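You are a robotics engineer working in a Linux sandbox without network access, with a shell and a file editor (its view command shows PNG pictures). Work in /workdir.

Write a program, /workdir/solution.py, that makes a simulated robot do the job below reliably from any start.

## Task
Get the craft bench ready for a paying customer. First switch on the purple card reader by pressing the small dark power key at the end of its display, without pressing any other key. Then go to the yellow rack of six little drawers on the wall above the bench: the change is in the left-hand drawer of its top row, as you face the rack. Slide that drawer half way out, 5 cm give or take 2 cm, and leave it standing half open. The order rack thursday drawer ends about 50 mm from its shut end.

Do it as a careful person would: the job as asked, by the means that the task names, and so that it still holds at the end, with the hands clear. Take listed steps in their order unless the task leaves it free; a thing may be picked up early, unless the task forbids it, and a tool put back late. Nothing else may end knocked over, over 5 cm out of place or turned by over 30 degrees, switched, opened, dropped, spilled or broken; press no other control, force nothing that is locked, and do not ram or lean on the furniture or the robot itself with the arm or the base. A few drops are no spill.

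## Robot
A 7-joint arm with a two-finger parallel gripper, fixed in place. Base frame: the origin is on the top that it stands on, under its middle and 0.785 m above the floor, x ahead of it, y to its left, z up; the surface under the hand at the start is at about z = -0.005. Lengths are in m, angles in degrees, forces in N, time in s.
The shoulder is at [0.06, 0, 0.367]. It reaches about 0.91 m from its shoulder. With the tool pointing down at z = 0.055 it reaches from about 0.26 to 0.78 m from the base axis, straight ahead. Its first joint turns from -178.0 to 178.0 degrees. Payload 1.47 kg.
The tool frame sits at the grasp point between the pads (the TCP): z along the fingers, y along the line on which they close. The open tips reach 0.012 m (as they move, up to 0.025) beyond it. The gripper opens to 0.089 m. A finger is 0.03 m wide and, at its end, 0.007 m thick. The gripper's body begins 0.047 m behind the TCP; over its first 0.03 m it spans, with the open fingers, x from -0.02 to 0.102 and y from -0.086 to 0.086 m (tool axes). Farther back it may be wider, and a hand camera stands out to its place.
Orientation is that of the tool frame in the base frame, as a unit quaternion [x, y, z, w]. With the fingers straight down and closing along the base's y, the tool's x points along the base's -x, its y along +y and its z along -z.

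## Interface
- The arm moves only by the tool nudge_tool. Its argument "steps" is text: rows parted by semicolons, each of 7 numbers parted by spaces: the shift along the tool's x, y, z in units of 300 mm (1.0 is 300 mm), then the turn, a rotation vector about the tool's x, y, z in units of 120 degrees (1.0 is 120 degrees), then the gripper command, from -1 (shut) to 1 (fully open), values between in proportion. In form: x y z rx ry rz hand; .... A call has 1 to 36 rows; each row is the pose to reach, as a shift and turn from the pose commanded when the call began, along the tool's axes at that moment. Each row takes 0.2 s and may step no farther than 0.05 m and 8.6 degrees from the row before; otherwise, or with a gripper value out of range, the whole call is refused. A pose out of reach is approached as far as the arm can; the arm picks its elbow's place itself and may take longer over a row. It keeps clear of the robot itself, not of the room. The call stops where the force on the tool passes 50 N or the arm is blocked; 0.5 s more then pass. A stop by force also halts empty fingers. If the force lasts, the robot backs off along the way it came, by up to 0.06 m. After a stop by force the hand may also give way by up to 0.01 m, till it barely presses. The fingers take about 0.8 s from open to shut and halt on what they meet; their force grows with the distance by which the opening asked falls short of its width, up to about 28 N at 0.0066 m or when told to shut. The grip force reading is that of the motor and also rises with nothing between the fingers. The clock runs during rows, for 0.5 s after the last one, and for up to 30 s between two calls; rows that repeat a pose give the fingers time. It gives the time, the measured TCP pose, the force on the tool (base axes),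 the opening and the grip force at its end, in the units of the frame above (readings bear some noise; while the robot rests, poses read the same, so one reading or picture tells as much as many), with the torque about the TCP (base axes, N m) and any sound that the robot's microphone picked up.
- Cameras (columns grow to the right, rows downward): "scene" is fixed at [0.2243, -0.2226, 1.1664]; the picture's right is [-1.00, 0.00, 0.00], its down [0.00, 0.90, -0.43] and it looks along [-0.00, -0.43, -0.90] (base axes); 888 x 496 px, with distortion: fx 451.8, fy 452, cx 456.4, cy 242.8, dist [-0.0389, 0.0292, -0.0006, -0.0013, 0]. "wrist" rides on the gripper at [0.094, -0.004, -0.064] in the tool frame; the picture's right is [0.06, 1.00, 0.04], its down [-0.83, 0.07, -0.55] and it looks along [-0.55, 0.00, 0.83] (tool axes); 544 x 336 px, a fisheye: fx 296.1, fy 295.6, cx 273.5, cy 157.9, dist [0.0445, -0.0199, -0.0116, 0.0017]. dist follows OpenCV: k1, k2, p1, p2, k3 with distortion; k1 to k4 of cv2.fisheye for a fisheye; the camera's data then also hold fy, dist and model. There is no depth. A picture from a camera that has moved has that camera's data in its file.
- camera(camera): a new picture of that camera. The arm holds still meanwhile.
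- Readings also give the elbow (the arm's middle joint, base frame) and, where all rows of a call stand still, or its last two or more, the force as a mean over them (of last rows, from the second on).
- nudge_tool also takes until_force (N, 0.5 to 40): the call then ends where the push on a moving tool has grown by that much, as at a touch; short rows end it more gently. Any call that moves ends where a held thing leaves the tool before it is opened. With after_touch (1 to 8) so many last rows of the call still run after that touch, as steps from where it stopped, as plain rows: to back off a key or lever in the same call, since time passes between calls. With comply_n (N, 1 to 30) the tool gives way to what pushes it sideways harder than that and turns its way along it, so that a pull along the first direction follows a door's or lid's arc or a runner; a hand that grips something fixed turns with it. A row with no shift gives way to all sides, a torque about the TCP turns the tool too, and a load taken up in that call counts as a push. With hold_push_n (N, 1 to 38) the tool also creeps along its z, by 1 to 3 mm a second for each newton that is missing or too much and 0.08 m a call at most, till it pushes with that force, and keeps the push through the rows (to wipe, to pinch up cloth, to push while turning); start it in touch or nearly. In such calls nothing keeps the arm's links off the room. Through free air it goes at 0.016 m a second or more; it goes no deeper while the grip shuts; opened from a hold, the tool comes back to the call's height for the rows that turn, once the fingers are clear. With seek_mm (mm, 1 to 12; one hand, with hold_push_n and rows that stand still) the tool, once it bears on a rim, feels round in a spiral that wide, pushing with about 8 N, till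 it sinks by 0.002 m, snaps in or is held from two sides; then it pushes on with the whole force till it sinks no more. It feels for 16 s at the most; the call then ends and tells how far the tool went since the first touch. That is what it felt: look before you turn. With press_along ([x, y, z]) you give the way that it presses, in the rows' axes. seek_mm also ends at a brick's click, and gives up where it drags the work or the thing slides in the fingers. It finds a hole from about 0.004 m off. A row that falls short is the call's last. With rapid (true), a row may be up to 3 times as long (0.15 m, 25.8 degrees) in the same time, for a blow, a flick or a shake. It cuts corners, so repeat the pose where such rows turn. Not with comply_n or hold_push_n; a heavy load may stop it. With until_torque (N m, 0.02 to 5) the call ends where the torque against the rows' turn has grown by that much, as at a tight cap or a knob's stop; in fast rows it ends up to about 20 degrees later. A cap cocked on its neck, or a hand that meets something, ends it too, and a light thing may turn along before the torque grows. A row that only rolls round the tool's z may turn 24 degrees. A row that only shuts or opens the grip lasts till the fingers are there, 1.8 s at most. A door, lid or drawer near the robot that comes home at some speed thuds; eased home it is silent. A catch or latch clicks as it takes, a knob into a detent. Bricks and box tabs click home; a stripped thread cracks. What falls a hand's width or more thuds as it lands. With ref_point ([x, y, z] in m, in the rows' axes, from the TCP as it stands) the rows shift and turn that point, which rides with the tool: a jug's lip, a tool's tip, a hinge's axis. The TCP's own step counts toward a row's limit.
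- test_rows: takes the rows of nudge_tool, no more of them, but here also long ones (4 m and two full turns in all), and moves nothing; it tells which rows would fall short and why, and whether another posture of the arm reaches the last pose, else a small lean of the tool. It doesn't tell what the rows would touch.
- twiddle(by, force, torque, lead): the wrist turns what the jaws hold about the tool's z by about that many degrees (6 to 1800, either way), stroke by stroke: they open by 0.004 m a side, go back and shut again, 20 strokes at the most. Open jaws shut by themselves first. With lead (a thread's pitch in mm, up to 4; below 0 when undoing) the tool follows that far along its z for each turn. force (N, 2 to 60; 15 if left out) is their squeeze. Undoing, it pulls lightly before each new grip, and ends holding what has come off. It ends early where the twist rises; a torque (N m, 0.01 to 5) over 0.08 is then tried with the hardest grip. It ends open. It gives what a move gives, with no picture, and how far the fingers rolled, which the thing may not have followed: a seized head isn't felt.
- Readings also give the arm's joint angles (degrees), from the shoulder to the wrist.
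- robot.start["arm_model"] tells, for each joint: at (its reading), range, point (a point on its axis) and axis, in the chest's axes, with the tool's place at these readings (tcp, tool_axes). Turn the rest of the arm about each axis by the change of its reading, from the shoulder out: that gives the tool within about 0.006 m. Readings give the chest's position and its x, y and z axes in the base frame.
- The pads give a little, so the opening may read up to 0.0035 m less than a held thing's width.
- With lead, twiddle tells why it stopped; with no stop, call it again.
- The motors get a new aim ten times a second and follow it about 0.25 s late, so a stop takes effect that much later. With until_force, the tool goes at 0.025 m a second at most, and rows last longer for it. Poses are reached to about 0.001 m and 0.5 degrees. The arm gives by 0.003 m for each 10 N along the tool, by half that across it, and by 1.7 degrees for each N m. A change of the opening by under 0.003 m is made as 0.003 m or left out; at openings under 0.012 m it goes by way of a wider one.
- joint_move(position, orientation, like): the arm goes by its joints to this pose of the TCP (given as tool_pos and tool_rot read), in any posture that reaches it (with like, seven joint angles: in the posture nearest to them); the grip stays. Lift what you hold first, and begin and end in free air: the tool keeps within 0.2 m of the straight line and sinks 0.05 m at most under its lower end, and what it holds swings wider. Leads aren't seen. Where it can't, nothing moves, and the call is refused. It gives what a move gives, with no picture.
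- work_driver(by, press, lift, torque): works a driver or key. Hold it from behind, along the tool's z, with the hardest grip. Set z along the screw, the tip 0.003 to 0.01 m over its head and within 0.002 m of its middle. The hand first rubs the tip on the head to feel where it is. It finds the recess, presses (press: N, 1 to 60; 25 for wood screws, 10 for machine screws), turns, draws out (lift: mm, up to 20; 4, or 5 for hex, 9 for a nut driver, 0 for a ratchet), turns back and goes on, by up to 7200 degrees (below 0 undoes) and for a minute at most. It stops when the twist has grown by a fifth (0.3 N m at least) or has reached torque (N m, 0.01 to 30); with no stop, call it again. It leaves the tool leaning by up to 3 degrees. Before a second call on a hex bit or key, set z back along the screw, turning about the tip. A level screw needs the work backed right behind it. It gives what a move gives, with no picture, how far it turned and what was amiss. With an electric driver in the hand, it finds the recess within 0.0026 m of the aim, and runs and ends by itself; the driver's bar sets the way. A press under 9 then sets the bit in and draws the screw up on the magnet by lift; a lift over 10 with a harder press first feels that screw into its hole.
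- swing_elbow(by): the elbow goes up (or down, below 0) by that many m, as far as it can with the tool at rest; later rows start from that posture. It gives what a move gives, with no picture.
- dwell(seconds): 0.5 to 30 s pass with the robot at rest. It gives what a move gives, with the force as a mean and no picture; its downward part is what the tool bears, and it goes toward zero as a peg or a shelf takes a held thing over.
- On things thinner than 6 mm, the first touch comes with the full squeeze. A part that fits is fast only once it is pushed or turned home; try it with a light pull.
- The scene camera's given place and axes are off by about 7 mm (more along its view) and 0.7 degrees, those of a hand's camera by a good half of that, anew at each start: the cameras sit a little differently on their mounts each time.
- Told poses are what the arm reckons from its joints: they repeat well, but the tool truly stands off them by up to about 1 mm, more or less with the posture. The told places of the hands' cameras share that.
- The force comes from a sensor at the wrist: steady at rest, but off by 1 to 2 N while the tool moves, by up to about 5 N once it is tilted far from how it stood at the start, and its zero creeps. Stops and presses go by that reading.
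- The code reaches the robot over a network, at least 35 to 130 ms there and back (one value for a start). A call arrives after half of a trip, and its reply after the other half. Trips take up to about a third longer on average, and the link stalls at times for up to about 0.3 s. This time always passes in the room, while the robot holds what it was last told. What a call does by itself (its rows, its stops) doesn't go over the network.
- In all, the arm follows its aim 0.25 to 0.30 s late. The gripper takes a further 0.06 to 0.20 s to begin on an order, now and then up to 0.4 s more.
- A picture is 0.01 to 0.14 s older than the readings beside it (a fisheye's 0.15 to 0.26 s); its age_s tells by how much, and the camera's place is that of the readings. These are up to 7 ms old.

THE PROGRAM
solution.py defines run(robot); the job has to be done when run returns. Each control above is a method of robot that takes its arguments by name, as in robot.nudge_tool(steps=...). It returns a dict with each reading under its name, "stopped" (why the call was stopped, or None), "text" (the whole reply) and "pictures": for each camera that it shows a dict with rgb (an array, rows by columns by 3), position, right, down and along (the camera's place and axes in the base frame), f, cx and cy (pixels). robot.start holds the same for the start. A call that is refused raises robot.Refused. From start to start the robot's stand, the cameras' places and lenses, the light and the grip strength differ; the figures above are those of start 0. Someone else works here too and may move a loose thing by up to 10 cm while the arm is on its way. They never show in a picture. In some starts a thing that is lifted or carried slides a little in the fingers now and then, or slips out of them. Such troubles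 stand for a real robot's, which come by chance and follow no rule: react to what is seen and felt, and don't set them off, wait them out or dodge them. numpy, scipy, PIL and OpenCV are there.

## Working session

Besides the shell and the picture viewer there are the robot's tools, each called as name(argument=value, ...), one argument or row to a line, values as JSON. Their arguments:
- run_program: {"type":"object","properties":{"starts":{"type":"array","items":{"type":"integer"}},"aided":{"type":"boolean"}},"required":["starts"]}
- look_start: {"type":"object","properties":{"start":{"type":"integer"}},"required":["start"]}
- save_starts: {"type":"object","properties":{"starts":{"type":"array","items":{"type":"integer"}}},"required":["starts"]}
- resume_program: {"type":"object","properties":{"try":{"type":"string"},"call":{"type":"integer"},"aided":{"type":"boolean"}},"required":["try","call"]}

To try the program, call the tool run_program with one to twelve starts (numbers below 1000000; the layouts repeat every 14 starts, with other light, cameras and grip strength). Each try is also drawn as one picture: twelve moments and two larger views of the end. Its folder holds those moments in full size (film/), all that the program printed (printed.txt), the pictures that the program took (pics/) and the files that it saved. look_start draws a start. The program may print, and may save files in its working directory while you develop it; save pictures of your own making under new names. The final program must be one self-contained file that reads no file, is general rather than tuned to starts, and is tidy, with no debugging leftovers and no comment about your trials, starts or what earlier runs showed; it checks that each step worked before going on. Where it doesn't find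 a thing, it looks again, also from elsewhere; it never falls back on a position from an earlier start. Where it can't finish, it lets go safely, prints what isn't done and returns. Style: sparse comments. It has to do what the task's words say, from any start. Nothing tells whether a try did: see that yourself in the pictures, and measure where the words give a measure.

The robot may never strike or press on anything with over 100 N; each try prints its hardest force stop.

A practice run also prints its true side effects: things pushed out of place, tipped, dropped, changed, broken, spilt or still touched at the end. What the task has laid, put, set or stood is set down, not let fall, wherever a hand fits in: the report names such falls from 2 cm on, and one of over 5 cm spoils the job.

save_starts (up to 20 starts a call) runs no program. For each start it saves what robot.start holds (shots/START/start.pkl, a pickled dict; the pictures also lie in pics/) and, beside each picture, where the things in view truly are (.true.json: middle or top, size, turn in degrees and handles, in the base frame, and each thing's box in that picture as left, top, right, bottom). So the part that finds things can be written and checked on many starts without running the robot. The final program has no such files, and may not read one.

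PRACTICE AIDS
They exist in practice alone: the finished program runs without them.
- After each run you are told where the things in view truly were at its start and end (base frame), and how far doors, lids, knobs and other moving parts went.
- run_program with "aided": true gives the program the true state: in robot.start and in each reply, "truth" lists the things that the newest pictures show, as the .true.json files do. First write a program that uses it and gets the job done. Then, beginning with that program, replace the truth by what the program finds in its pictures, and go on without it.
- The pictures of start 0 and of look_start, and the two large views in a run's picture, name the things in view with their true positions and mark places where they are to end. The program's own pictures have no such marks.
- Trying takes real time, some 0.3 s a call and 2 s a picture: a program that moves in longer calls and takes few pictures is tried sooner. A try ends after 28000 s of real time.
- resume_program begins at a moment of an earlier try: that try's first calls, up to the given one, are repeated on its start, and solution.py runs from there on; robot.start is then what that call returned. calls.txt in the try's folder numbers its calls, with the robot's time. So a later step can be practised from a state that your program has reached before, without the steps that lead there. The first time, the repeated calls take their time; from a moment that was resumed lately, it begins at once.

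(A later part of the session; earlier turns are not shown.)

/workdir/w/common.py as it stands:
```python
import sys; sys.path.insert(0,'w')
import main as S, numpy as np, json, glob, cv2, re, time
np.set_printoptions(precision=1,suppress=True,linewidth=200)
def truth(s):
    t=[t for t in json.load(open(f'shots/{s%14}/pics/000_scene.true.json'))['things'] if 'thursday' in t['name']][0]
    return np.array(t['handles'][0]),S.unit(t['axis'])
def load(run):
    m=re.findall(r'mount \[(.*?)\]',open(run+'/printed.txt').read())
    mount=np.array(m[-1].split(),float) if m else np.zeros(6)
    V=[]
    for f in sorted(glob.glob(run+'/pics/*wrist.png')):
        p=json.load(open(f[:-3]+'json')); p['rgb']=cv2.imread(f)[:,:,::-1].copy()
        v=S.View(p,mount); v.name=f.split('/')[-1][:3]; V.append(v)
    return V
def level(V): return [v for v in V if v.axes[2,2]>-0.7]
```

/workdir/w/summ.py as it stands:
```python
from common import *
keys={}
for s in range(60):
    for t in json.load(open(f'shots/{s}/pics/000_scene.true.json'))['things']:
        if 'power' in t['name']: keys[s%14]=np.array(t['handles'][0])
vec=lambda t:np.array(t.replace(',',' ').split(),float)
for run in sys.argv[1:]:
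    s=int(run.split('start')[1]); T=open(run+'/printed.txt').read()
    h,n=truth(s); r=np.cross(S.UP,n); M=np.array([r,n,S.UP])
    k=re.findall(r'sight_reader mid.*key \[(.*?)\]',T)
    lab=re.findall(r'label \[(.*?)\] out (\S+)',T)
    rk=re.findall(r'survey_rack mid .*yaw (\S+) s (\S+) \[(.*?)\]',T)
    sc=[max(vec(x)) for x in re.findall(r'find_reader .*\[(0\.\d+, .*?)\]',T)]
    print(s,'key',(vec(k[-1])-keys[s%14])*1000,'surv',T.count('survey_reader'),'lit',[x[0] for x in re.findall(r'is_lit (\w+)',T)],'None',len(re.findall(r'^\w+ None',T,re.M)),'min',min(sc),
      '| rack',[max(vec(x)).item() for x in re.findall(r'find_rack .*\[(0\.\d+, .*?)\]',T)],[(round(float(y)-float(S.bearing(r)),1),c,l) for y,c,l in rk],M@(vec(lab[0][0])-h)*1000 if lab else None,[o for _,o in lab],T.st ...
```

run_program(
  starts=[0,1,2,3,5,6],
)

```text
start 0: the program ran to its end; ended at 79 s after 38 calls; force stops 0; side effects: none; picture: runs/008_start0/film.png
truly, at the start (base frame, m): order rack thursday drawer middle [0.537, -0.786, 0.443], slid to 0.0 (shut 0.0, open 0.101); fabric paint pot cap middle [-0.347, -0.613, 0.569], turned 111.0 degrees; fabric paint pot middle [-0.347, -0.613, 0.548], turned 111.0 degrees; fabric paint pot cap middle [-0.319, -0.658, 0.569], turned 111.0 degrees; fabric paint pot middle [-0.319, -0.658, 0.548], turned 111.0 degrees; fabric paint pot middle [-0.349, -0.61, 0.688], turned 123.0 degrees; fabric paint pot cap middle [-0.392, -0.578, 0.569], turned 121.0 degrees; fabric paint pot middle [-0.392, -0.578, 0.548], turned 121.0 degrees; fabric paint pot middle [-0.314, -0.655, 0.688], turned 123.0 degrees; fabric paint pot cap middle [-0.349, -0.61, 0.709], turned 123.0 degrees; fabric paint pot cap middle [-0.314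, -0.655, 0.709], turned 123.0 degrees; fabric paint pot middle [-0.386, -0.573, 0.688], turned 143.0 degrees; eyelet press lever middle [-0.292, -0.245, 0.253], turned to -0.0 degrees (shut 0.0, open 50.0); fabric paint pot cap middle [-0.427, -0.537, 0.569], turned 120.0 degrees; fabric paint pot middle [-0.427, -0.537, 0.548], turned 120.0 degrees; fabric paint pot cap middle [-0.386, -0.573, 0.709], turned 143.0 degrees
truly, at the end (base frame, m): order rack thursday drawer middle [0.503, -0.748, 0.443], slid to 0.0504 (shut 0.0, open 0.101); coin middle [0.507, -0.725, 0.432], turned -48.0 degrees; coin middle [0.5, -0.771, 0.432], turned -48.0 degrees; order rack monday drawer middle [0.537, -0.786, 0.381], slid to 0.0 (shut 0.0, open 0.101); order rack friday drawer middle [0.463, -0.852, 0.443], slid to 0.0 (shut 0.0, open 0.101); order rack tuesday drawer middle [0.463, -0.852, 0.381], slid to 0.0 (shut 0.0, open 0.101); order rack saturday drawer middle [0.388, -0.919, 0.443], slid to 0.0 (shut 0.0, open 0.101); order rack wednesday drawer middle [0.388, -0.919, 0.381], slid to 0.0 (shut 0.0, open 0.101); gift box lid middle [0.212, -0.561, 0.099], turned 114.0 degrees
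truly, parts that move: order rack thursday drawer slides from 0 (shut) to 101 (open) mm: 0 at the start, 0 to 50.5 on the way, 50.4 at the end; eyelet press lever turns from 0 (shut) to 50 (open) degrees: -0 at the start, -0 to -0 on the way, -0 at the end; card reader ok key slides from 0 (shut) to 2 (open) mm: -0 at the start, -0 to -0 on the way, -0 at the end; card reader nine key slides from 0 (shut) to 2 (open) mm: -0 at the start, -0 to -0 on the way, -0 at the end; card reader zero key slides from 0 (shut) to 2 (open) mm: -0 at the start, -0 to -0 on the way, -0 at the end; card reader eight key slides from 0 (shut) to 2 (open) mm: -0 at the start, -0 to -0 on the way, -0 at the end; card reader six key slides from 0 (shut) to 2 (open) mm: -0 at the start, -0 to -0 on the way, -0 at the end; card reader cancel key slides from 0 (shut) to 2 (open) mm: -0 at the start, -0 to -0 on the way, -0 at the end
0186] yaw -178.00 s 0.940 [0.76, 0.8, 0.35, 0.35] [0.6s]
sight_reader mid [ 0.3898 -0.4698  0.0186] yaw -177.31 s 0.982 key [ 0.3528 -0.4842  0.0186] [0.6s]
   t 33.5 [0.3555, -0.4853, 0.082] F [-0.3, -0.3, 0.0] w 0.0 q [-80, 42, 23, 104, -25, 39, -45] None click []
   t 35.0 [0.3527, -0.4842, 0.1377] F [-0.2, -0.1, 0.2] w 0.0 q [-82, 36, 26, 104, -21, 45, -48] None None []
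find_reader mid [ 0.3899 -0.4697  0.0186] yaw -178.00 s 0.970 [0.35, 0.35, 0.71, 0.76] [0.7s]
sight_reader mid [ 0.39   -0.4705  0.0186] yaw -177.59 s 0.993 key [ 0.3526 -0.4848  0.0186] [0.8s]
is_lit True [0.0s]
   t 38.5 [0.319, -0.3682, 0.3005] F [-0.6, 0.4, -0.4] w 0.0 q [-80, -2, 24, 124, 1, 58, -1] None None []
   t 42.0 [0.3477, -0.4096, 0.5497] F [-1.9, -0.4, 1.1] w 0.0 q [-26, -21, -22, 153, 12, -45, -16] None None []
find_rack mid [ 0.4345 -0.8343  0.4215] yaw -139.31 s 1.000 [0.73, 0.73, 0.74] [4.5s]
   t 49.7 [0.2655, -0.7152, 0.4529] F [-2.1, -0.3, 1.4] w 0.0 q [-65, 52, -41, 80, -41, -66, 59] None None []
   t 51.5 [0.3237, -0.6664, 0.4523] F [-2.0, 0.0, 1.0] w 0.0 q [-52, 44, -43, 96, -35, -65, 50] None None []
   t 53.3 [0.3786, -0.6171, 0.4527] F [-2.2, 0.0, 1.1] w 0.0 q [-40, 38, -44, 108, -28, -63, 42] None None []
survey_rack mid [ 0.4279 -0.8146  0.4281] yaw -138.29 s 1.000 [0.72] [3.0s]
locate_drawer label [ 0.5027 -0.748   0.4592] out 0.0000 [0.3s]
   t 58.8 [0.4616, -0.7016, 0.4373] F [-1.7, -0.2, 1.3] w 0.0548 q [-51, 56, -35, 72, -29, -48, 50] None None []
   t 62.9 [0.4845, -0.7269, 0.437] F [-1.9, 0.1, 1.3] w 0.0548 q [-56, 63, -31, 55, -33, -41, 55] None None []
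   t 65.0 [0.4841, -0.7272, 0.4367] F [-1.5, 0.2, 1.1] w 0.0319 q [-56, 63, -31, 55, -32, -41, 55] None None []
   t 69.2 [0.4503, -0.6895, 0.4369] F [-3.1, -3.1, 1.6] w 0.0319 q [-49, 53, -35, 79, -27, -51, 47] None None []
   t 71.2 [0.4507, -0.6896, 0.4372] F [-2.0, 0.1, 1.4] w 0.0544 q [-49, 53, -35, 79, -27, -51, 47] None None []
   t 72.9 [0.4111, -0.6445, 0.4366] F [-2.0, -0.3, 1.2] w 0.0544 q [-44, 44, -38, 98, -26, -59, 42] None None []
   t 75.0 [0.2578, -0.6985, 0.4585] F [-2.1, 0.2, 0.8] w 0.0544 q [-65, 48, -40, 84, -43, -68, 58] None None []
   t 76.8 [0.313, -0.6484, 0.4596] F [-2.0, -0.4, 1.0] w 0.0544 q [-53, 40, -41, 101, -38, -67, 48] None None []
   t 78.5 [0.3694, -0.599, 0.4596] F [-2.3, -0.4, 1.2] w 0.0544 q [-41, 33, -41, 113, -31, -64, 38] None None []
locate_drawer label [ 0.4689 -0.7099  0.459 ] out 0.0509 [0.4s]
Done: the card reader is on and the drawer stands 51 mm out.

start 1: the program ran to its end; ended at 81 s after 39 calls; force stops 0; side effects: none; picture: runs/008_start1/film.png
truly, at the start (base frame, m): order rack thursday drawer middle [0.572, -0.738, 0.448], slid to 0.0 (shut 0.0, open 0.101); fabric paint pot middle [-0.323, -0.633, 0.552], turned 115.0 degrees; fabric paint pot cap middle [-0.323, -0.633, 0.573], turned 115.0 degrees; eyelet press lever middle [-0.296, -0.262, 0.257], turned to -0.0 degrees (shut 0.0, open 50.0); fabric paint pot middle [-0.292, -0.676, 0.552], turned 116.0 degrees; fabric paint pot cap middle [-0.292, -0.676, 0.573], turned 116.0 degrees; fabric paint pot cap middle [-0.323, -0.632, 0.433], turned 137.0 degrees; fabric paint pot middle [-0.37, -0.602, 0.552], turned 125.0 degrees; fabric paint pot cap middle [-0.37, -0.602, 0.573], turned 125.0 degrees; fabric paint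 pot middle [-0.325, -0.631, 0.692], turned 128.0 degrees; fabric paint pot middle [-0.323, -0.632, 0.412], turned 137.0 degrees; cord winder spindle middle [-0.061, -0.327, 0.13], turned to 0.0 degrees (shut 0.0, open 360.0); fabric paint pot cap middle [-0.367, -0.596, 0.433], turned 135.0 degrees; fabric paint pot middle [-0.287, -0.673, 0.692], turned 128.0 degrees; fabric paint pot middle [-0.409, -0.564, 0.552], turned 125.0 degrees; fabric paint pot cap middle [-0.409, -0.564, 0.573], turned 125.0 degrees
truly, at the end (base frame, m): order rack thursday drawer middle [0.536, -0.704, 0.448], slid to 0.0493 (shut 0.0, open 0.101); coin middle [0.538, -0.681, 0.436], turned -44.0 degrees; order rack monday drawer middle [0.572, -0.738, 0.386], slid to 0.0 (shut 0.0, open 0.101); order rack friday drawer middle [0.503, -0.811, 0.448], slid to 0.0 (shut 0.0, open 0.101); order rack tuesday drawer middle [0.503, -0.811, 0.386], slid to 0.0 (shut 0.0, open 0.101); order rack saturday drawer middle [0.434, -0.883, 0.448], slid to 0.0 (shut 0.0, open 0.101); order rack wednesday drawer middle [0.434, -0.883, 0.386], slid to 0.0 (shut 0.0, open 0.101); gift box lid middle [0.209, -0.554, 0.103], turned 143.0 degrees; gift box lid middle [0.425, -0.708, 0.033], turned -175.0 degrees
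truly, parts that move: order rack thursday drawer slides from 0 (shut) to 101 (open) mm: 0 at the start, 0 to 49.3 on the way, 49.3 at the end; eyelet press lever turns from 0 (shut) to 50 (open) degrees: -0 at the start, -0 to -0 on the way, -0 at the end; cord winder spindle turns from 0 (shut) to 360 (open) degrees: 0 at the start, 0 to 0 on the way, 0 at the end; card reader cancel key slides from 0 (shut) to 2 (open) mm: -0 at the start, -0 to -0 on the way, -0 at the end; card reader seven key slides from 0 (shut) to 2 (open) mm: -0 at the start, -0 to -0 on the way, -0 at the end; card reader zero key slides from 0 (shut) to 2 (open) mm: -0 at the start, -0 to -0 on the way, -0 at the end; card reader four key slides from 0 (shut) to 2 (open) mm: -0 at the start, -0 to -0 on the way, -0 at the end; card reader eight key slides from 0 (shut) to 2 (open) mm: -0 at the start, -0 to -0 on the way, -0 at the end
12.36 s 0.988 key [ 0.3817 -0.4644  0.0206] [0.5s]
   t 33.1 [0.3836, -0.463, 0.0852] F [-0.2, 0.4, -0.1] w 0.0 q [-85, 45, 33, 103, -35, 42, -101] None click []
   t 34.5 [0.3819, -0.4643, 0.1409] F [0.1, 0.3, 0.3] w 0.0 q [-87, 38, 36, 104, -30, 48, -104] None None []
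find_reader mid [ 0.3844 -0.4246  0.0206] yaw -112.00 s 0.970 [0.41, 0.41, 0.74, 0.76] [0.6s]
sight_reader mid [ 0.3848 -0.4243  0.0206] yaw -111.96 s 0.987 key [ 0.3824 -0.4641  0.0206] [0.7s]
is_lit True [0.0s]
   t 39.6 [0.3335, -0.3575, 0.3004] F [0.2, 0.0, 0.0] w 0.0 q [-82, -2, 29, 124, 1, 58, -1] None None []
   t 43.0 [0.3643, -0.3988, 0.5498] F [0.5, 1.3, -2.5] w 0.0 q [-14, -22, -30, 153, 15, -46, -21] None None []
find_rack mid [ 0.4709 -0.7814  0.4307] yaw -134.03 s 1.000 [0.74, 0.76, 0.74] [4.5s]
   t 50.4 [0.2931, -0.6775, 0.4598] F [0.9, 1.2, -2.8] w 0.0 q [-57, 51, -50, 85, -40, -73, 63] None None []
   t 52.1 [0.3434, -0.6241, 0.4619] F [0.6, 1.2, -2.3] w 0.0 q [-44, 43, -52, 101, -37, -72, 54] None None []
   t 53.8 [0.3974, -0.5708, 0.4612] F [0.7, 1.4, -2.6] w 0.0 q [-29, 37, -54, 114, -31, -69, 46] None None []
survey_rack mid [ 0.4685 -0.7767  0.4311] yaw -133.86 s 1.006 [0.66] [3.1s]
locate_drawer label [ 0.5383 -0.7041  0.4632] out 0.0000 [0.3s]
   t 59.4 [0.492, -0.66, 0.4408] F [0.8, 1.1, -2.3] w 0.0556 q [-42, 55, -44, 78, -27, -54, 54] None None []
   t 63.6 [0.5182, -0.6849, 0.4403] F [-1.0, 3.2, -3.7] w 0.0556 q [-47, 61, -40, 63, -30, -46, 58] None None []
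   t 64.4 [0.5141, -0.681, 0.4413] F [0.7, 1.3, -2.4] w 0.0556 q [-46, 60, -41, 66, -29, -48, 57] None None []
   t 66.6 [0.5132, -0.6819, 0.4409] F [-2.3, -0.4, -2.3] w 0.032 q [-46, 60, -41, 66, -29, -48, 57] None None []
   t 70.8 [0.4773, -0.6478, 0.4412] F [-0.1, -3.6, -2.5] w 0.032 q [-41, 52, -44, 84, -28, -56, 52] None None []
   t 73.7 [0.4773, -0.6478, 0.4412] F [0.7, 1.0, -2.6] w 0.0543 q [-41, 52, -44, 84, -28, -56, 52] None None []
   t 75.5 [0.4342, -0.6051, 0.4416] F [1.1, 1.3, -2.7] w 0.0543 q [-36, 44, -47, 102, -29, -65, 47] None None []
   t 77.5 [0.29, -0.6738, 0.4623] F [0.8, 1.3, -2.3] w 0.0543 q [-58, 49, -47, 86, -42, -72, 60] None None []
   t 79.2 [0.3423, -0.6202, 0.4618] F [0.9, 1.1, -2.7] w 0.0543 q [-44, 41, -50, 103, -38, -71, 52] None None []
   t 80.8 [0.3931, -0.5656, 0.4628] F [0.8, 1.1, -2.5] w 0.0543 q [-31, 34, -51, 115, -32, -68, 43] None None []
locate_drawer label [ 0.5014 -0.6695  0.463 ] out 0.0506 [0.4s]
Done: the card reader is on and the drawer stands 51 mm out.

start 2: the program ran to its end; ended at 79 s after 38 calls; force stops 0; side effects: none; picture: runs/008_start2/film.png
truly, at the start (base frame, m): card reader power key middle [0.361, -0.489, 0.019], slid to -0.0 (shut 0.0, open 0.002); order rack thursday drawer middle [0.552, -0.764, 0.445], slid to 0.0 (shut 0.0, open 0.101)
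truly, at the end (base frame, m): card reader power key middle [0.362, -0.49, 0.019], slid to -0.0 (shut 0.0, open 0.002); order rack thursday drawer middle [0.519, -0.73, 0.445], slid to 0.048 (shut 0.0, open 0.101); coin middle [0.522, -0.706, 0.434], turned -46.0 degrees; order rack monday drawer middle [0.552, -0.764, 0.383], slid to 0.0 (shut 0.0, open 0.101); order rack friday drawer middle [0.48, -0.833, 0.445], slid to 0.0 (shut 0.0, open 0.101); order rack tuesday drawer middle [0.48, -0.833, 0.383], slid to 0.0 (shut 0.0, open 0.101); order rack saturday drawer middle [0.408, -0.902, 0.445], slid to 0.0 (shut 0.0, open 0.101); order rack wednesday drawer middle [0.408, -0.902, 0.383], slid to 0.0 (shut 0.0, open 0.101); gift box lid middle [0.194, -0.54, 0.101], turned 112.0 degrees; wrapped gift box middle [0.137, -0.743, 0.122], turned -23.0 degrees
truly, parts that move: card reader power key slides from 0 (shut) to 2 (open) mm: -0 at the start, -0 to -0 on the way, -0 at the end; order rack thursday drawer slides from 0 (shut) to 101 (open) mm: 0 at the start, 0 to 48 on the way, 48 at the end; card reader zero key slides from 0 (shut) to 2 (open) mm: -0 at the start, -0 to -0 on the way, -0 at the end; card reader cancel key slides from 0 (shut) to 2 (open) mm: -0 at the start, -0 to -0 on the way, -0 at the end; card reader ok key slides from 0 (shut) to 2 (open) mm: -0 at the start, -0 to -0 on the way, -0 at the end; card reader eight key slides from 0 (shut) to 2 (open) mm: -0 at the start, -0 to -0 on the way, -0 at the end; card reader seven key slides from 0 (shut) to 2 (open) mm: -0 at the start, -0 to -0 on the way, -0 at the end; card reader nine key slides from 0 (shut) to 2 (open) mm: -0 at the start, -0 to -0 on the way, -0 at the end
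ind_reader mid [ 0.3855 -0.4551  0.0225] yaw -142.00 s 0.970 [0.84, 0.89, 0.3, 0.31] [0.7s]
sight_reader mid [ 0.3832 -0.4557  0.0225] yaw -142.68 s 0.979 key [ 0.3609 -0.4883  0.0225] [0.7s]
   t 33.9 [0.3617, -0.4898, 0.0834] F [-0.3, 0.0, 0.3] w 0.0 q [-56, 41, -3, 102, 3, 38, -97] None click []
   t 35.3 [0.3611, -0.4883, 0.1428] F [-0.3, -0.1, -0.1] w 0.0 q [-56, 33, -3, 103, 2, 44, -97] None None []
find_reader mid [ 0.3832 -0.4557  0.0225] yaw -144.00 s 0.970 [0.39, 0.39, 0.74, 0.78] [0.6s]
sight_reader mid [ 0.3834 -0.4566  0.0225] yaw -143.01 s 0.987 key [ 0.3608 -0.4895  0.0225] [0.7s]
is_lit True [0.0s]
   t 39.6 [0.3202, -0.3672, 0.3001] F [-0.4, 0.0, 0.0] w 0.0 q [-40, -2, -15, 124, 0, 58, 0] None None []
   t 43.2 [0.3484, -0.407, 0.5503] F [-0.4, 0.1, 0.4] w 0.0 q [-73, -20, 14, 154, -6, -46, 9] None None []
find_rack mid [ 0.4442 -0.801   0.4263] yaw -137.35 s 1.000 [0.75, 0.73, 0.76] [4.0s]
   t 50.0 [0.2715, -0.688, 0.4571] F [-0.3, 0.2, 0.7] w 0.0 q [-89, 39, 0, 91, -54, -55, 38] None None []
   t 51.6 [0.3275, -0.6365, 0.4576] F [-0.4, -0.1, 0.6] w 0.0 q [-82, 31, 1, 106, -42, -56, 27] None None []
   t 53.3 [0.3821, -0.586, 0.457] F [-0.4, 0.0, 0.4] w 0.0 q [-74, 25, 2, 117, -30, -56, 17] None None []
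survey_rack mid [ 0.4422 -0.7932  0.4309] yaw -137.05 s 0.993 [0.67] [2.6s]
locate_drawer label [ 0.515  -0.7255  0.4619] out 0.0000 [0.3s]
   t 58.5 [0.4726, -0.679, 0.4406] F [-0.5, -0.1, 0.5] w 0.0553 q [-70, 47, 5, 83, -29, -42, 18] None None []
   t 62.6 [0.496, -0.7056, 0.4405] F [-0.2, 0.0, 0.7] w 0.0553 q [-70, 55, 7, 69, -32, -36, 20] None None []
   t 64.8 [0.4957, -0.7056, 0.4399] F [-2.0, -1.8, 1.1] w 0.0318 q [-70, 55, 8, 69, -33, -36, 21] None None []
   t 69.1 [0.4621, -0.6706, 0.4399] F [0.4, -4.9, 1.5] w 0.0318 q [-70, 45, 5, 87, -29, -45, 18] None None []
   t 71.5 [0.4621, -0.6706, 0.4399] F [0.0, -0.1, 0.5] w 0.0532 q [-70, 45, 5, 87, -29, -44, 18] None None []
   t 73.1 [0.4208, -0.6249, 0.4407] F [-0.5, -0.1, 0.5] w 0.0532 q [-71, 35, 2, 105, -28, -53, 17] None None []
   t 75.1 [0.2687, -0.682, 0.4604] F [-0.2, -0.1, 0.3] w 0.0532 q [-89, 38, 0, 92, -54, -56, 38] None None []
   t 76.8 [0.324, -0.6301, 0.4617] F [-0.4, 0.1, 0.6] w 0.0532 q [-82, 30, 0, 108, -43, -56, 27] None None []
   t 78.4 [0.3785, -0.5786, 0.4622] F [-0.2, 0.3, 0.6] w 0.0532 q [-74, 24, 2, 119, -31, -56, 18] None None []
locate_drawer label [ 0.4828 -0.6911  0.4618] out 0.0471 [0.3s]
Done: the card reader is on and the drawer stands 47 mm out.

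start 3: the program ran to its end; ended at 79 s after 38 calls; force stops 0; side effects: none; picture: runs/008_start3/film.png
truly, at the start (base frame, m): card reader power key middle [0.383, -0.419, 0.012], slid to -0.0 (shut 0.0, open 0.002); order rack thursday drawer middle [0.582, -0.723, 0.439], slid to 0.0 (shut 0.0, open 0.101)
truly, at the end (base frame, m): card reader power key middle [0.383, -0.419, 0.012], slid to -0.0 (shut 0.0, open 0.002); order rack thursday drawer middle [0.548, -0.688, 0.439], slid to 0.0488 (shut 0.0, open 0.101); coin middle [0.55, -0.665, 0.427], turned -46.0 degrees; order rack monday drawer middle [0.582, -0.723, 0.377], slid to 0.0 (shut 0.0, open 0.101); order rack friday drawer middle [0.511, -0.793, 0.439], slid to 0.0 (shut 0.0, open 0.101); order rack tuesday drawer middle [0.511, -0.793, 0.377], slid to 0.0 (shut 0.0, open 0.101); order rack saturday drawer middle [0.439, -0.863, 0.439], slid to 0.0 (shut 0.0, open 0.101); tassel middle [0.537, -0.827, 0.373], turned -97.0 degrees; order rack wednesday drawer middle [0.439, -0.863, 0.377], slid to 0.0 (shut 0.0, open 0.101); gift box lid middle [0.241, -0.516, 0.094], turned 104.0 degrees
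truly, parts that move: card reader power key slides from 0 (shut) to 2 (open) mm: -0 at the start, -0 to -0 on the way, -0 at the end; order rack thursday drawer slides from 0 (shut) to 101 (open) mm: 0 at the start, 0 to 48.8 on the way, 48.8 at the end; card reader ok key slides from 0 (shut) to 2 (open) mm: -0 at the start, -0 to -0 on the way, -0 at the end; card reader nine key slides from 0 (shut) to 2 (open) mm: -0 at the start, -0 to -0 on the way, -0 at the end; card reader six key slides from 0 (shut) to 2 (open) mm: -0 at the start, -0 to -0 on the way, -0 at the end; card reader zero key slides from 0 (shut) to 2 (open) mm: -0 at the start, -0 to -0 on the way, -0 at the end; card reader eight key slides from 0 (shut) to 2 (open) mm: -0 at the start, -0 to -0 on the way, -0 at the end; card reader three key slides from 0 (shut) to 2 (open) mm: -0 at the start, -0 to -0 on the way, -0 at the end
.42   -0.4041  0.0158] yaw -176.00 s 0.970 [0.78, 0.79, 0.37, 0.37] [0.6s]
sight_reader mid [ 0.4199 -0.4036  0.0158] yaw -176.21 s 1.006 key [ 0.3823 -0.419   0.0158] [0.7s]
   t 33.8 [0.385, -0.4194, 0.0771] F [0.3, 0.0, 0.3] w 0.0 q [-44, 35, -8, 114, 9, 32, -62] None click []
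   t 35.2 [0.3816, -0.4198, 0.1361] F [0.0, 0.0, -0.1] w 0.0 q [-43, 27, -10, 115, 7, 38, -61] None None []
find_reader mid [ 0.4199 -0.4036  0.0158] yaw -176.00 s 1.000 [0.55, 0.64, 0.74, 0.74] [0.7s]
sight_reader mid [ 0.42   -0.4047  0.0158] yaw -176.35 s 1.002 key [ 0.3825 -0.42    0.0158] [0.7s]
is_lit True [0.0s]
   t 38.5 [0.3594, -0.3359, 0.2997] F [0.2, 0.0, -0.1] w 0.0 q [-31, -2, -17, 124, -1, 58, 0] None None []
   t 41.9 [0.3932, -0.3733, 0.5501] F [-0.1, -0.6, 0.0] w 0.0 q [-71, -20, 18, 153, -7, -45, 11] None None []
find_rack mid [ 0.4731 -0.752   0.4243] yaw -137.37 s 1.000 [0.74, 0.71, 0.74] [4.7s]
   t 49.4 [0.3009, -0.6388, 0.4547] F [-0.4, -0.6, -0.1] w 0.0 q [-87, 31, 3, 107, -46, -57, 27] None None []
   t 51.1 [0.3559, -0.5871, 0.4558] F [-0.2, -0.5, -0.1] w 0.0 q [-79, 25, 4, 119, -34, -57, 18] None None []
   t 52.9 [0.4113, -0.5371, 0.455] F [-0.2, -0.5, -0.1] w 0.0 q [-70, 20, 6, 126, -20, -58, 9] None None []
survey_rack mid [ 0.4702 -0.7518  0.4258] yaw -135.96 s 0.993 [0.68] [2.9s]
locate_drawer label [ 0.5417 -0.6828  0.4569] out -0.0000 [0.3s]
   t 58.4 [0.4976, -0.6376, 0.4353] F [-0.3, 0.0, -0.1] w 0.0545 q [-67, 43, 8, 92, -22, -45, 10] None None []
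   t 62.6 [0.522, -0.6623, 0.4351] F [0.1, -0.2, -0.3] w 0.0545 q [-66, 49, 9, 81, -23, -40, 11] None None []
   t 64.9 [0.5213, -0.6627, 0.4348] F [-1.3, -1.9, 0.3] w 0.0319 q [-66, 49, 9, 81, -23, -40, 11] None None []
   t 69.1 [0.4866, -0.6279, 0.4349] F [-2.0, -2.8, 0.3] w 0.0319 q [-69, 41, 8, 96, -25, -47, 12] None None []
   t 71.5 [0.4866, -0.6279, 0.4349] F [-0.2, -0.2, 0.0] w 0.0533 q [-69, 41, 8, 96, -25, -47, 12] None None []
   t 73.1 [0.4439, -0.5844, 0.4352] F [0.0, -0.3, 0.1] w 0.0533 q [-71, 32, 7, 111, -26, -55, 12] None None []
   t 75.2 [0.2956, -0.6441, 0.4564] F [-0.3, -0.6, 0.1] w 0.0533 q [-88, 33, 2, 104, -50, -57, 31] None None []
   t 76.9 [0.3487, -0.5909, 0.4569] F [-0.4, -0.5, 0.0] w 0.0533 q [-80, 25, 4, 117, -38, -58, 21] None None []
   t 78.6 [0.4017, -0.5391, 0.4566] F [0.0, -0.5, -0.3] w 0.0533 q [-72, 20, 6, 126, -25, -58, 12] None None []
locate_drawer label [ 0.5081 -0.6484  0.4573] out 0.0480 [0.4s]
Done: the card reader is on and the drawer stands 48 mm out.

start 5: the program ran to its end; ended at 76 s after 38 calls; force stops 0; side effects: none; picture: runs/008_start5/film.png
truly, at the start (base frame, m): card reader power key middle [0.392, -0.418, 0.014], slid to -0.0 (shut 0.0, open 0.002); order rack thursday drawer middle [0.599, -0.721, 0.441], slid to 0.0 (shut 0.0, open 0.101)
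truly, at the end (base frame, m): card reader power key middle [0.392, -0.418, 0.014], slid to -0.0 (shut 0.0, open 0.002); order rack thursday drawer middle [0.565, -0.686, 0.441], slid to 0.0489 (shut 0.0, open 0.101); coin middle [0.567, -0.663, 0.429], turned -45.0 degrees; coin middle [0.563, -0.71, 0.429], turned -45.0 degrees; order rack monday drawer middle [0.599, -0.721, 0.379], slid to 0.0 (shut 0.0, open 0.101); order rack friday drawer middle [0.529, -0.792, 0.441], slid to 0.0 (shut 0.0, open 0.101); order rack tuesday drawer middle [0.529, -0.792, 0.379], slid to 0.0 (shut 0.0, open 0.101); order rack saturday drawer middle [0.458, -0.863, 0.441], slid to 0.0 (shut 0.0, open 0.101); order rack wednesday drawer middle [0.458, -0.863, 0.379], slid to 0.0 (shut 0.0, open 0.101); gift box lid middle [0.254, -0.505, 0.096], turned 142.0 degrees; wrapped gift box middle [0.19, -0.723, 0.117], turned -30.0 degrees
truly, parts that move: card reader power key slides from 0 (shut) to 2 (open) mm: -0 at the start, -0 to -0 on the way, -0 at the end; order rack thursday drawer slides from 0 (shut) to 101 (open) mm: 0 at the start, 0 to 48.9 on the way, 48.9 at the end; card reader ok key slides from 0 (shut) to 2 (open) mm: -0 at the start, -0 to -0 on the way, -0 at the end; card reader nine key slides from 0 (shut) to 2 (open) mm: -0 at the start, -0 to -0 on the way, -0 at the end; card reader six key slides from 0 (shut) to 2 (open) mm: -0 at the start, -0 to -0 on the way, -0 at the end; card reader zero key slides from 0 (shut) to 2 (open) mm: -0 at the start, -0 to -0 on the way, -0 at the end; card reader eight key slides from 0 (shut) to 2 (open) mm: -0 at the start, -0 to -0 on the way, -0 at the end; card reader five key slides from 0 (shut) to 2 (open)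 mm: -0 at the start, -0 to -0 on the way, -0 at the end
] yaw -174.00 s 0.970 [0.76, 0.78, 0.36, 0.37] [0.5s]
sight_reader mid [ 0.4291 -0.4022  0.017 ] yaw -175.09 s 1.007 key [ 0.3917 -0.4183  0.017 ] [0.5s]
   t 32.4 [0.3933, -0.4184, 0.0791] F [0.3, -0.3, -0.7] w 0.0 q [-56, 35, 5, 113, -5, 32, -52] None click []
   t 33.8 [0.3921, -0.4189, 0.1373] F [0.2, -0.5, -0.3] w 0.0 q [-57, 28, 6, 114, -4, 39, -53] None None []
find_reader mid [ 0.4291 -0.4022  0.017 ] yaw -176.00 s 1.000 [0.38, 0.42, 0.75, 0.76] [0.6s]
sight_reader mid [ 0.4292 -0.4026  0.017 ] yaw -175.48 s 1.003 key [ 0.3919 -0.4184  0.017 ] [0.6s]
is_lit True [0.0s]
   t 36.9 [0.3641, -0.3319, 0.3002] F [0.1, -0.2, -0.1] w 0.0 q [-49, -2, 2, 124, 0, 59, 0] None None []
   t 40.5 [0.3975, -0.3688, 0.5505] F [-0.1, -0.3, -0.3] w 0.0 q [-45, -19, -2, 154, 0, -45, -1] None None []
find_rack mid [ 0.4913 -0.7584  0.4259] yaw -135.98 s 1.000 [0.77, 0.77, 0.77] [4.5s]
   t 47.8 [0.3146, -0.6484, 0.4557] F [0.1, -0.2, -0.2] w 0.0 q [-66, 36, -23, 100, -43, -63, 40] None None []
   t 49.4 [0.3705, -0.5976, 0.4573] F [-0.2, -0.1, -0.3] w 0.0 q [-57, 29, -22, 113, -35, -61, 31] None None []
   t 51.0 [0.424, -0.5444, 0.4572] F [0.3, -0.4, -0.3] w 0.0 q [-48, 24, -20, 122, -24, -60, 21] None None []
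survey_rack mid [ 0.4896 -0.7521  0.4276] yaw -135.27 s 0.997 [0.71] [3.1s]
locate_drawer label [ 0.5605 -0.6819  0.4583] out -0.0000 [0.3s]
   t 56.7 [0.516, -0.6369, 0.4367] F [0.1, -0.5, -0.2] w 0.0549 q [-52, 46, -15, 87, -24, -48, 28] None None []
   t 60.9 [0.5417, -0.6616, 0.4366] F [0.2, 0.0, -0.2] w 0.0549 q [-54, 52, -13, 74, -25, -42, 30] None None []
   t 62.9 [0.5409, -0.6622, 0.4366] F [-1.5, -0.6, 0.2] w 0.0318 q [-54, 52, -13, 74, -25, -42, 30] None None []
   t 67.1 [0.5062, -0.6276, 0.4364] F [2.4, -3.2, 0.2] w 0.0318 q [-50, 43, -16, 92, -22, -49, 26] None None []
   t 69.1 [0.506, -0.6259, 0.4366] F [0.4, -0.1, 0.1] w 0.0532 q [-50, 43, -16, 92, -22, -50, 26] None None []
   t 70.6 [0.464, -0.5833, 0.4361] F [0.2, -0.3, 0.1] w 0.0532 q [-49, 34, -18, 109, -21, -57, 22] None None []
   t 72.6 [0.3132, -0.6454, 0.4577] F [0.3, -0.2, -0.3] w 0.0532 q [-68, 36, -21, 100, -45, -63, 40] None None []
   t 74.3 [0.3663, -0.5932, 0.4589] F [-0.2, -0.3, -0.4] w 0.0532 q [-59, 28, -20, 113, -37, -61, 31] None None []
   t 75.9 [0.4198, -0.5396, 0.4587] F [-0.1, -0.3, -0.1] w 0.0532 q [-50, 22, -18, 123, -25, -59, 21] None None []
locate_drawer label [ 0.5261 -0.6476  0.4586] out 0.0486 [0.3s]
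Done: the card reader is on and the drawer stands 49 mm out.

start 6: the program ran to its end; ended at 92 s after 43 calls; force stops 0; side effects: none; picture: runs/008_start6/film.png
truly, at the start (base frame, m): card reader power key middle [0.313, -0.494, 0.015], slid to -0.0 (shut 0.0, open 0.002); order rack thursday drawer middle [0.469, -0.801, 0.442], slid to 0.0 (shut 0.0, open 0.101)
truly, at the end (base frame, m): card reader power key middle [0.314, -0.496, 0.015], slid to -0.0 (shut 0.0, open 0.002); order rack thursday drawer middle [0.439, -0.763, 0.442], slid to 0.049 (shut 0.0, open 0.101); coin middle [0.443, -0.74, 0.43], turned -52.0 degrees; coin middle [0.434, -0.786, 0.43], turned -52.0 degrees; order rack monday drawer middle [0.469, -0.801, 0.38], slid to 0.0 (shut 0.0, open 0.101); order rack friday drawer middle [0.391, -0.863, 0.442], slid to 0.0 (shut 0.0, open 0.101); order rack tuesday drawer middle [0.391, -0.863, 0.38], slid to 0.0 (shut 0.0, open 0.101); order rack saturday drawer middle [0.312, -0.926, 0.442], slid to 0.0 (shut 0.0, open 0.101); order rack wednesday drawer middle [0.312, -0.926, 0.38], slid to 0.0 (shut 0.0, open 0.101); gift box lid middle [0.181, -0.578, 0.097], turned 76.0 degrees; wrapped gift box middle [0.062, -0.733, 0.118], turned -10.0 degrees; gift box middle [0.181, -0.578, 0.048], turned 76.0 degrees
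truly, parts that move: card reader power key slides from 0 (shut) to 2 (open) mm: -0 at the start, -0 to -0 on the way, -0 at the end; order rack thursday drawer slides from 0 (shut) to 101 (open) mm: 0 at the start, 0 to 49 on the way, 49 at the end; card reader ok key slides from 0 (shut) to 2 (open) mm: -0 at the start, -0 to -0 on the way, -0 at the end; card reader zero key slides from 0 (shut) to 2 (open) mm: -0 at the start, -0 to -0 on the way, -0 at the end; card reader cancel key slides from 0 (shut) to 2 (open) mm: -0 at the start, -0 to -0 on the way, -0 at the end; card reader nine key slides from 0 (shut) to 2 (open) mm: -0 at the start, -0 to -0 on the way, -0 at the end; card reader eight key slides from 0 (shut) to 2 (open) mm: -0 at the start, -0 to -0 on the way, -0 at the end; card reader seven key slides from 0 (shut) to 2 (open) mm: -0 at the start, -0 to -0 on the way, -0 at the end
 0.0198] yaw -160.00 s 0.970 [0.84, 0.86, 0.31, 0.32] [0.8s]
sight_reader mid [ 0.3458 -0.4709  0.0198] yaw -160.38 s 0.999 key [ 0.314  -0.4958  0.0198] [0.8s]
   t 46.9 [0.3161, -0.4958, 0.0803] F [-0.1, 0.0, -0.2] w 0.0 q [-75, 40, 14, 106, -15, 36, -72] None click []
   t 48.3 [0.3142, -0.496, 0.1402] F [0.0, 0.0, -0.1] w 0.0 q [-77, 32, 15, 107, -12, 42, -74] None None []
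find_reader mid [ 0.3458 -0.4709  0.0198] yaw -160.00 s 0.970 [0.36, 0.46, 0.76, 0.77] [0.5s]
sight_reader mid [ 0.3464 -0.4718  0.0198] yaw -160.29 s 0.998 key [ 0.3147 -0.4968  0.0198] [0.5s]
is_lit True [0.0s]
   t 52.2 [0.2927, -0.3842, 0.2997] F [0.2, 0.0, -0.1] w 0.0 q [-68, -2, 9, 124, 1, 58, -1] None None []
   t 55.6 [0.3207, -0.4269, 0.5502] F [2.7, -0.4, -2.4] w 0.0 q [-47, -19, -8, 154, 6, -45, -7] None None []
find_rack mid [ 0.3557 -0.8211  0.4316] yaw -140.96 s 1.000 [0.73, 0.7, 0.7] [4.4s]
   t 62.9 [0.1927, -0.6986, 0.4618] F [2.7, -0.2, -2.6] w 0.0 q [-76, 44, -31, 86, -50, -68, 54] None None []
   t 64.6 [0.2484, -0.6497, 0.463] F [2.6, -0.5, -2.6] w 0.0 q [-66, 34, -31, 105, -44, -66, 43] None None []
   t 66.3 [0.3086, -0.603, 0.4624] F [2.4, -0.2, -2.7] w 0.0 q [-55, 26, -30, 117, -35, -64, 33] None None []
survey_rack mid [ 0.3559 -0.8196  0.4282] yaw -140.69 s 1.000 [0.64] [2.7s]
locate_drawer label [ 0.4339 -0.7558  0.4604] out -0.0000 [0.3s]
   t 71.7 [0.3929, -0.7075, 0.4384] F [2.5, -0.2, -2.5] w 0.0557 q [-59, 49, -25, 82, -31, -51, 41] None None []
   t 75.9 [0.4165, -0.7342, 0.4392] F [2.5, -0.4, -2.6] w 0.0552 q [-62, 55, -22, 69, -33, -45, 44] None None []
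   t 78.2 [0.415, -0.7351, 0.4386] F [-0.4, -1.4, -2.6] w 0.0319 q [-62, 55, -22, 69, -32, -45, 44] None None []
   t 82.4 [0.3843, -0.6965, 0.4386] F [2.9, -4.0, -2.2] w 0.0319 q [-58, 46, -25, 87, -30, -53, 39] None None []
   t 84.4 [0.3843, -0.6954, 0.4383] F [2.5, -0.3, -2.8] w 0.054 q [-58, 46, -25, 87, -30, -53, 39] None None []
   t 86.0 [0.3462, -0.6487, 0.4392] F [2.4, -0.4, -2.7] w 0.054 q [-56, 38, -28, 104, -30, -61, 35] None None []
   t 88.1 [0.1908, -0.6978, 0.4584] F [2.6, -0.4, -2.7] w 0.054 q [-77, 44, -30, 86, -50, -68, 53] None None []
   t 89.8 [0.249, -0.6489, 0.4598] F [2.5, -0.4, -2.8] w 0.054 q [-67, 34, -30, 105, -44, -66, 42] None None []
   t 91.5 [0.3059, -0.601, 0.4587] F [2.4, -0.4, -2.8] w 0.054 q [-57, 26, -29, 118, -36, -64, 32] None None []
locate_drawer label [ 0.4035 -0.7179  0.4608] out 0.0486 [0.4s]
Done: the card reader is on and the drawer stands 49 mm out.
```

```bash
cd /workdir; python3 w/summ.py runs/008_start* 2>/dev/null; head -22 runs/008_start6/printed.txt | cut -c1-130; cat > w/mix.py <<'E'
import sys,glob,cv2,numpy as np
ims=[]
for a in sys.argv[1:]:
    d,ix=a.split(':'); fs=sorted(glob.glob('runs/'+d+'/pics/*wrist.png'))
    for i in ix.split(','):
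        im=cv2.imread(fs[int(i)]); cv2.putText(im,d[4:]+' '+fs[int(i)].split('/')[-1][:3],(5,20),0,0.6,(0,0,255),2); ims.append(im)
while len(ims)%3: ims.append(ims[0]*0)
cv2.imwrite('w/sheet.png',np.vstack([np.hstack(ims[i:i+3]) for i in range(0,len(ims),3)]))
E
python3 w/mix.py 008_start6:1,2,3,4 008_start3:7 008_start0:6
```

```text
0 key [-0.4 -0.8 -1.4] surv 1 lit ['F', 'T'] None 0 min 0.76 | rack [0.74] [(-0.4, '1.000', '0.72')] [  0.2 -14.7  20.2] ['0.0000', '0.0509'] Done: th
1 key [ 0.4  0.9 -3.4] surv 1 lit ['F', 'T'] None 0 min 0.76 | rack [0.76] [(-0.1, '1.006', '0.66')] [ -1.9 -18.   20.2] ['0.0000', '0.0506'] Done: th
2 key [-0.2 -0.5  0.5] surv 1 lit ['F', 'T'] None 0 min 0.78 | rack [0.76] [(-0.8, '0.993', '0.67')] [  0.8 -12.4  20.9] ['0.0000', '0.0471'] Done: th
3 key [-0.5 -1.   0.8] surv 1 lit ['F', 'T'] None 0 min 0.74 | rack [0.74] [(-0.6, '0.993', '0.68')] [ 0.7 -8.8 22.9] ['-0.0000', '0.0480'] Done: th
5 key [-0.1 -0.4  0. ] surv 1 lit ['F', 'T'] None 0 min 0.76 | rack [0.77] [(-0.3, '0.997', '0.71')] [  0.3 -10.9  22.3] ['-0.0000', '0.0486'] Done: th
6 key [ 1.7 -2.8  1.8] surv 1 lit ['F', 'F', 'T'] None 0 min 0.77 | rack [0.73] [(0.8, '1.000', '0.64')] [-1.  -8.2 23.4] ['-0.0000', '0.0486'] Done: th
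   t 0.0 [0.1016, -0.3786, 0.5877] F [0.0, 0.0, 0.0] w 0.0888 q [-86, -11, 2, 85, 0, 106, 96] None None []
find_reader mid [ 0.3575 -0.4657  0.02  ] yaw -160.00 s 1.000 [0.93, 0.93, 0.34, 0.36] [5.0s]
   t 9.6 [0.2863, -0.3535, 0.3302] F [0.1, 0.0, -0.3] w 0.0 q [-60, -9, 2, 126, 0, 63, 0] None None []
   t 11.6 [0.351, -0.4471, 0.2196] F [0.0, 0.0, 0.0] w 0.0 q [-62, 19, 5, 111, -2, 50, 2] None None []
find_reader mid [ 0.3462 -0.4698  0.02  ] yaw -160.00 s 1.000 [0.88, 0.88, 0.34, 0.36] [0.8s]
sight_reader mid [ 0.3461 -0.4691  0.02  ] yaw -160.78 s 0.999 key [ 0.3142 -0.4938  0.02  ] [0.8s]
   t 14.4 [0.2889, -0.3713, 0.1602] F [0.4, -0.2, -0.6] w 0.0 q [-65, 6, 6, 154, 2, -2, -3] None None []
find_reader mid [ 0.3461 -0.4691  0.02  ] yaw -160.00 s 1.000 [0.91, 0.92, 0.34, 0.38] [0.7s]
sight_reader mid [ 0.3461 -0.4692  0.02  ] yaw -160.78 s 1.000 key [ 0.3142 -0.4939  0.02  ] [0.7s]
   t 17.4 [0.3395, -0.4508, 0.1504] F [-0.1, 0.1, -0.3] w 0.0 q [-69, 26, 12, 114, -8, 41, -35] None None []
find_reader mid [ 0.3461 -0.4692  0.02  ] yaw -160.00 s 1.000 [0.9, 0.9, 0.33, 0.34] [0.6s]
sight_reader mid [ 0.3455 -0.4688  0.02  ] yaw -160.91 s 0.999 key [ 0.3135 -0.4934  0.02  ] [0.6s]
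   t 20.4 [0.3394, -0.449, 0.1499] F [0.1, 0.2, -0.2] w 0.0 q [-77, 27, 19, 114, -13, 41, -69] None None []
find_reader mid [ 0.3455 -0.4688  0.02  ] yaw -160.00 s 0.970 [0.91, 0.92, 0.34, 0.36] [0.6s]
sight_reader mid [ 0.3445 -0.4693  0.02  ] yaw -160.78 s 0.995 key [ 0.3127 -0.4939  0.02  ] [0.6s]
triangulate ok 13 seen [13 13 13 13] [0.1s]
survey_reader mid [ 0.346  -0.4704  0.0198] yaw -160.36 s 0.999 key [ 0.3143 -0.4953  0.0198] mount [ 0.0016 -0.0015 -0.0001 -0.00
   t 22.7 [0.3141, -0.4959, 0.1394] F [0.2, 0.1, 0.0] w 0.0 q [-78, 32, 17, 107, -14, 43, -73] None None []
find_reader mid [ 0.346  -0.4704  0.0198] yaw -160.00 s 0.970 [0.89, 0.9, 0.35, 0.35] [0.7s]
sight_reader mid [ 0.3454 -0.4699  0.0198] yaw -160.42 s 0.998 key [ 0.3137 -0.4947  0.0198] [0.7s]
is_lit False [0.0s]
   t 25.3 [0.3157, -0.4947, 0.0706] F [0.2, 0.1, 0.0] w 0.0 q [-76, 41, 14, 107, -16, 35, -72] None None []
```

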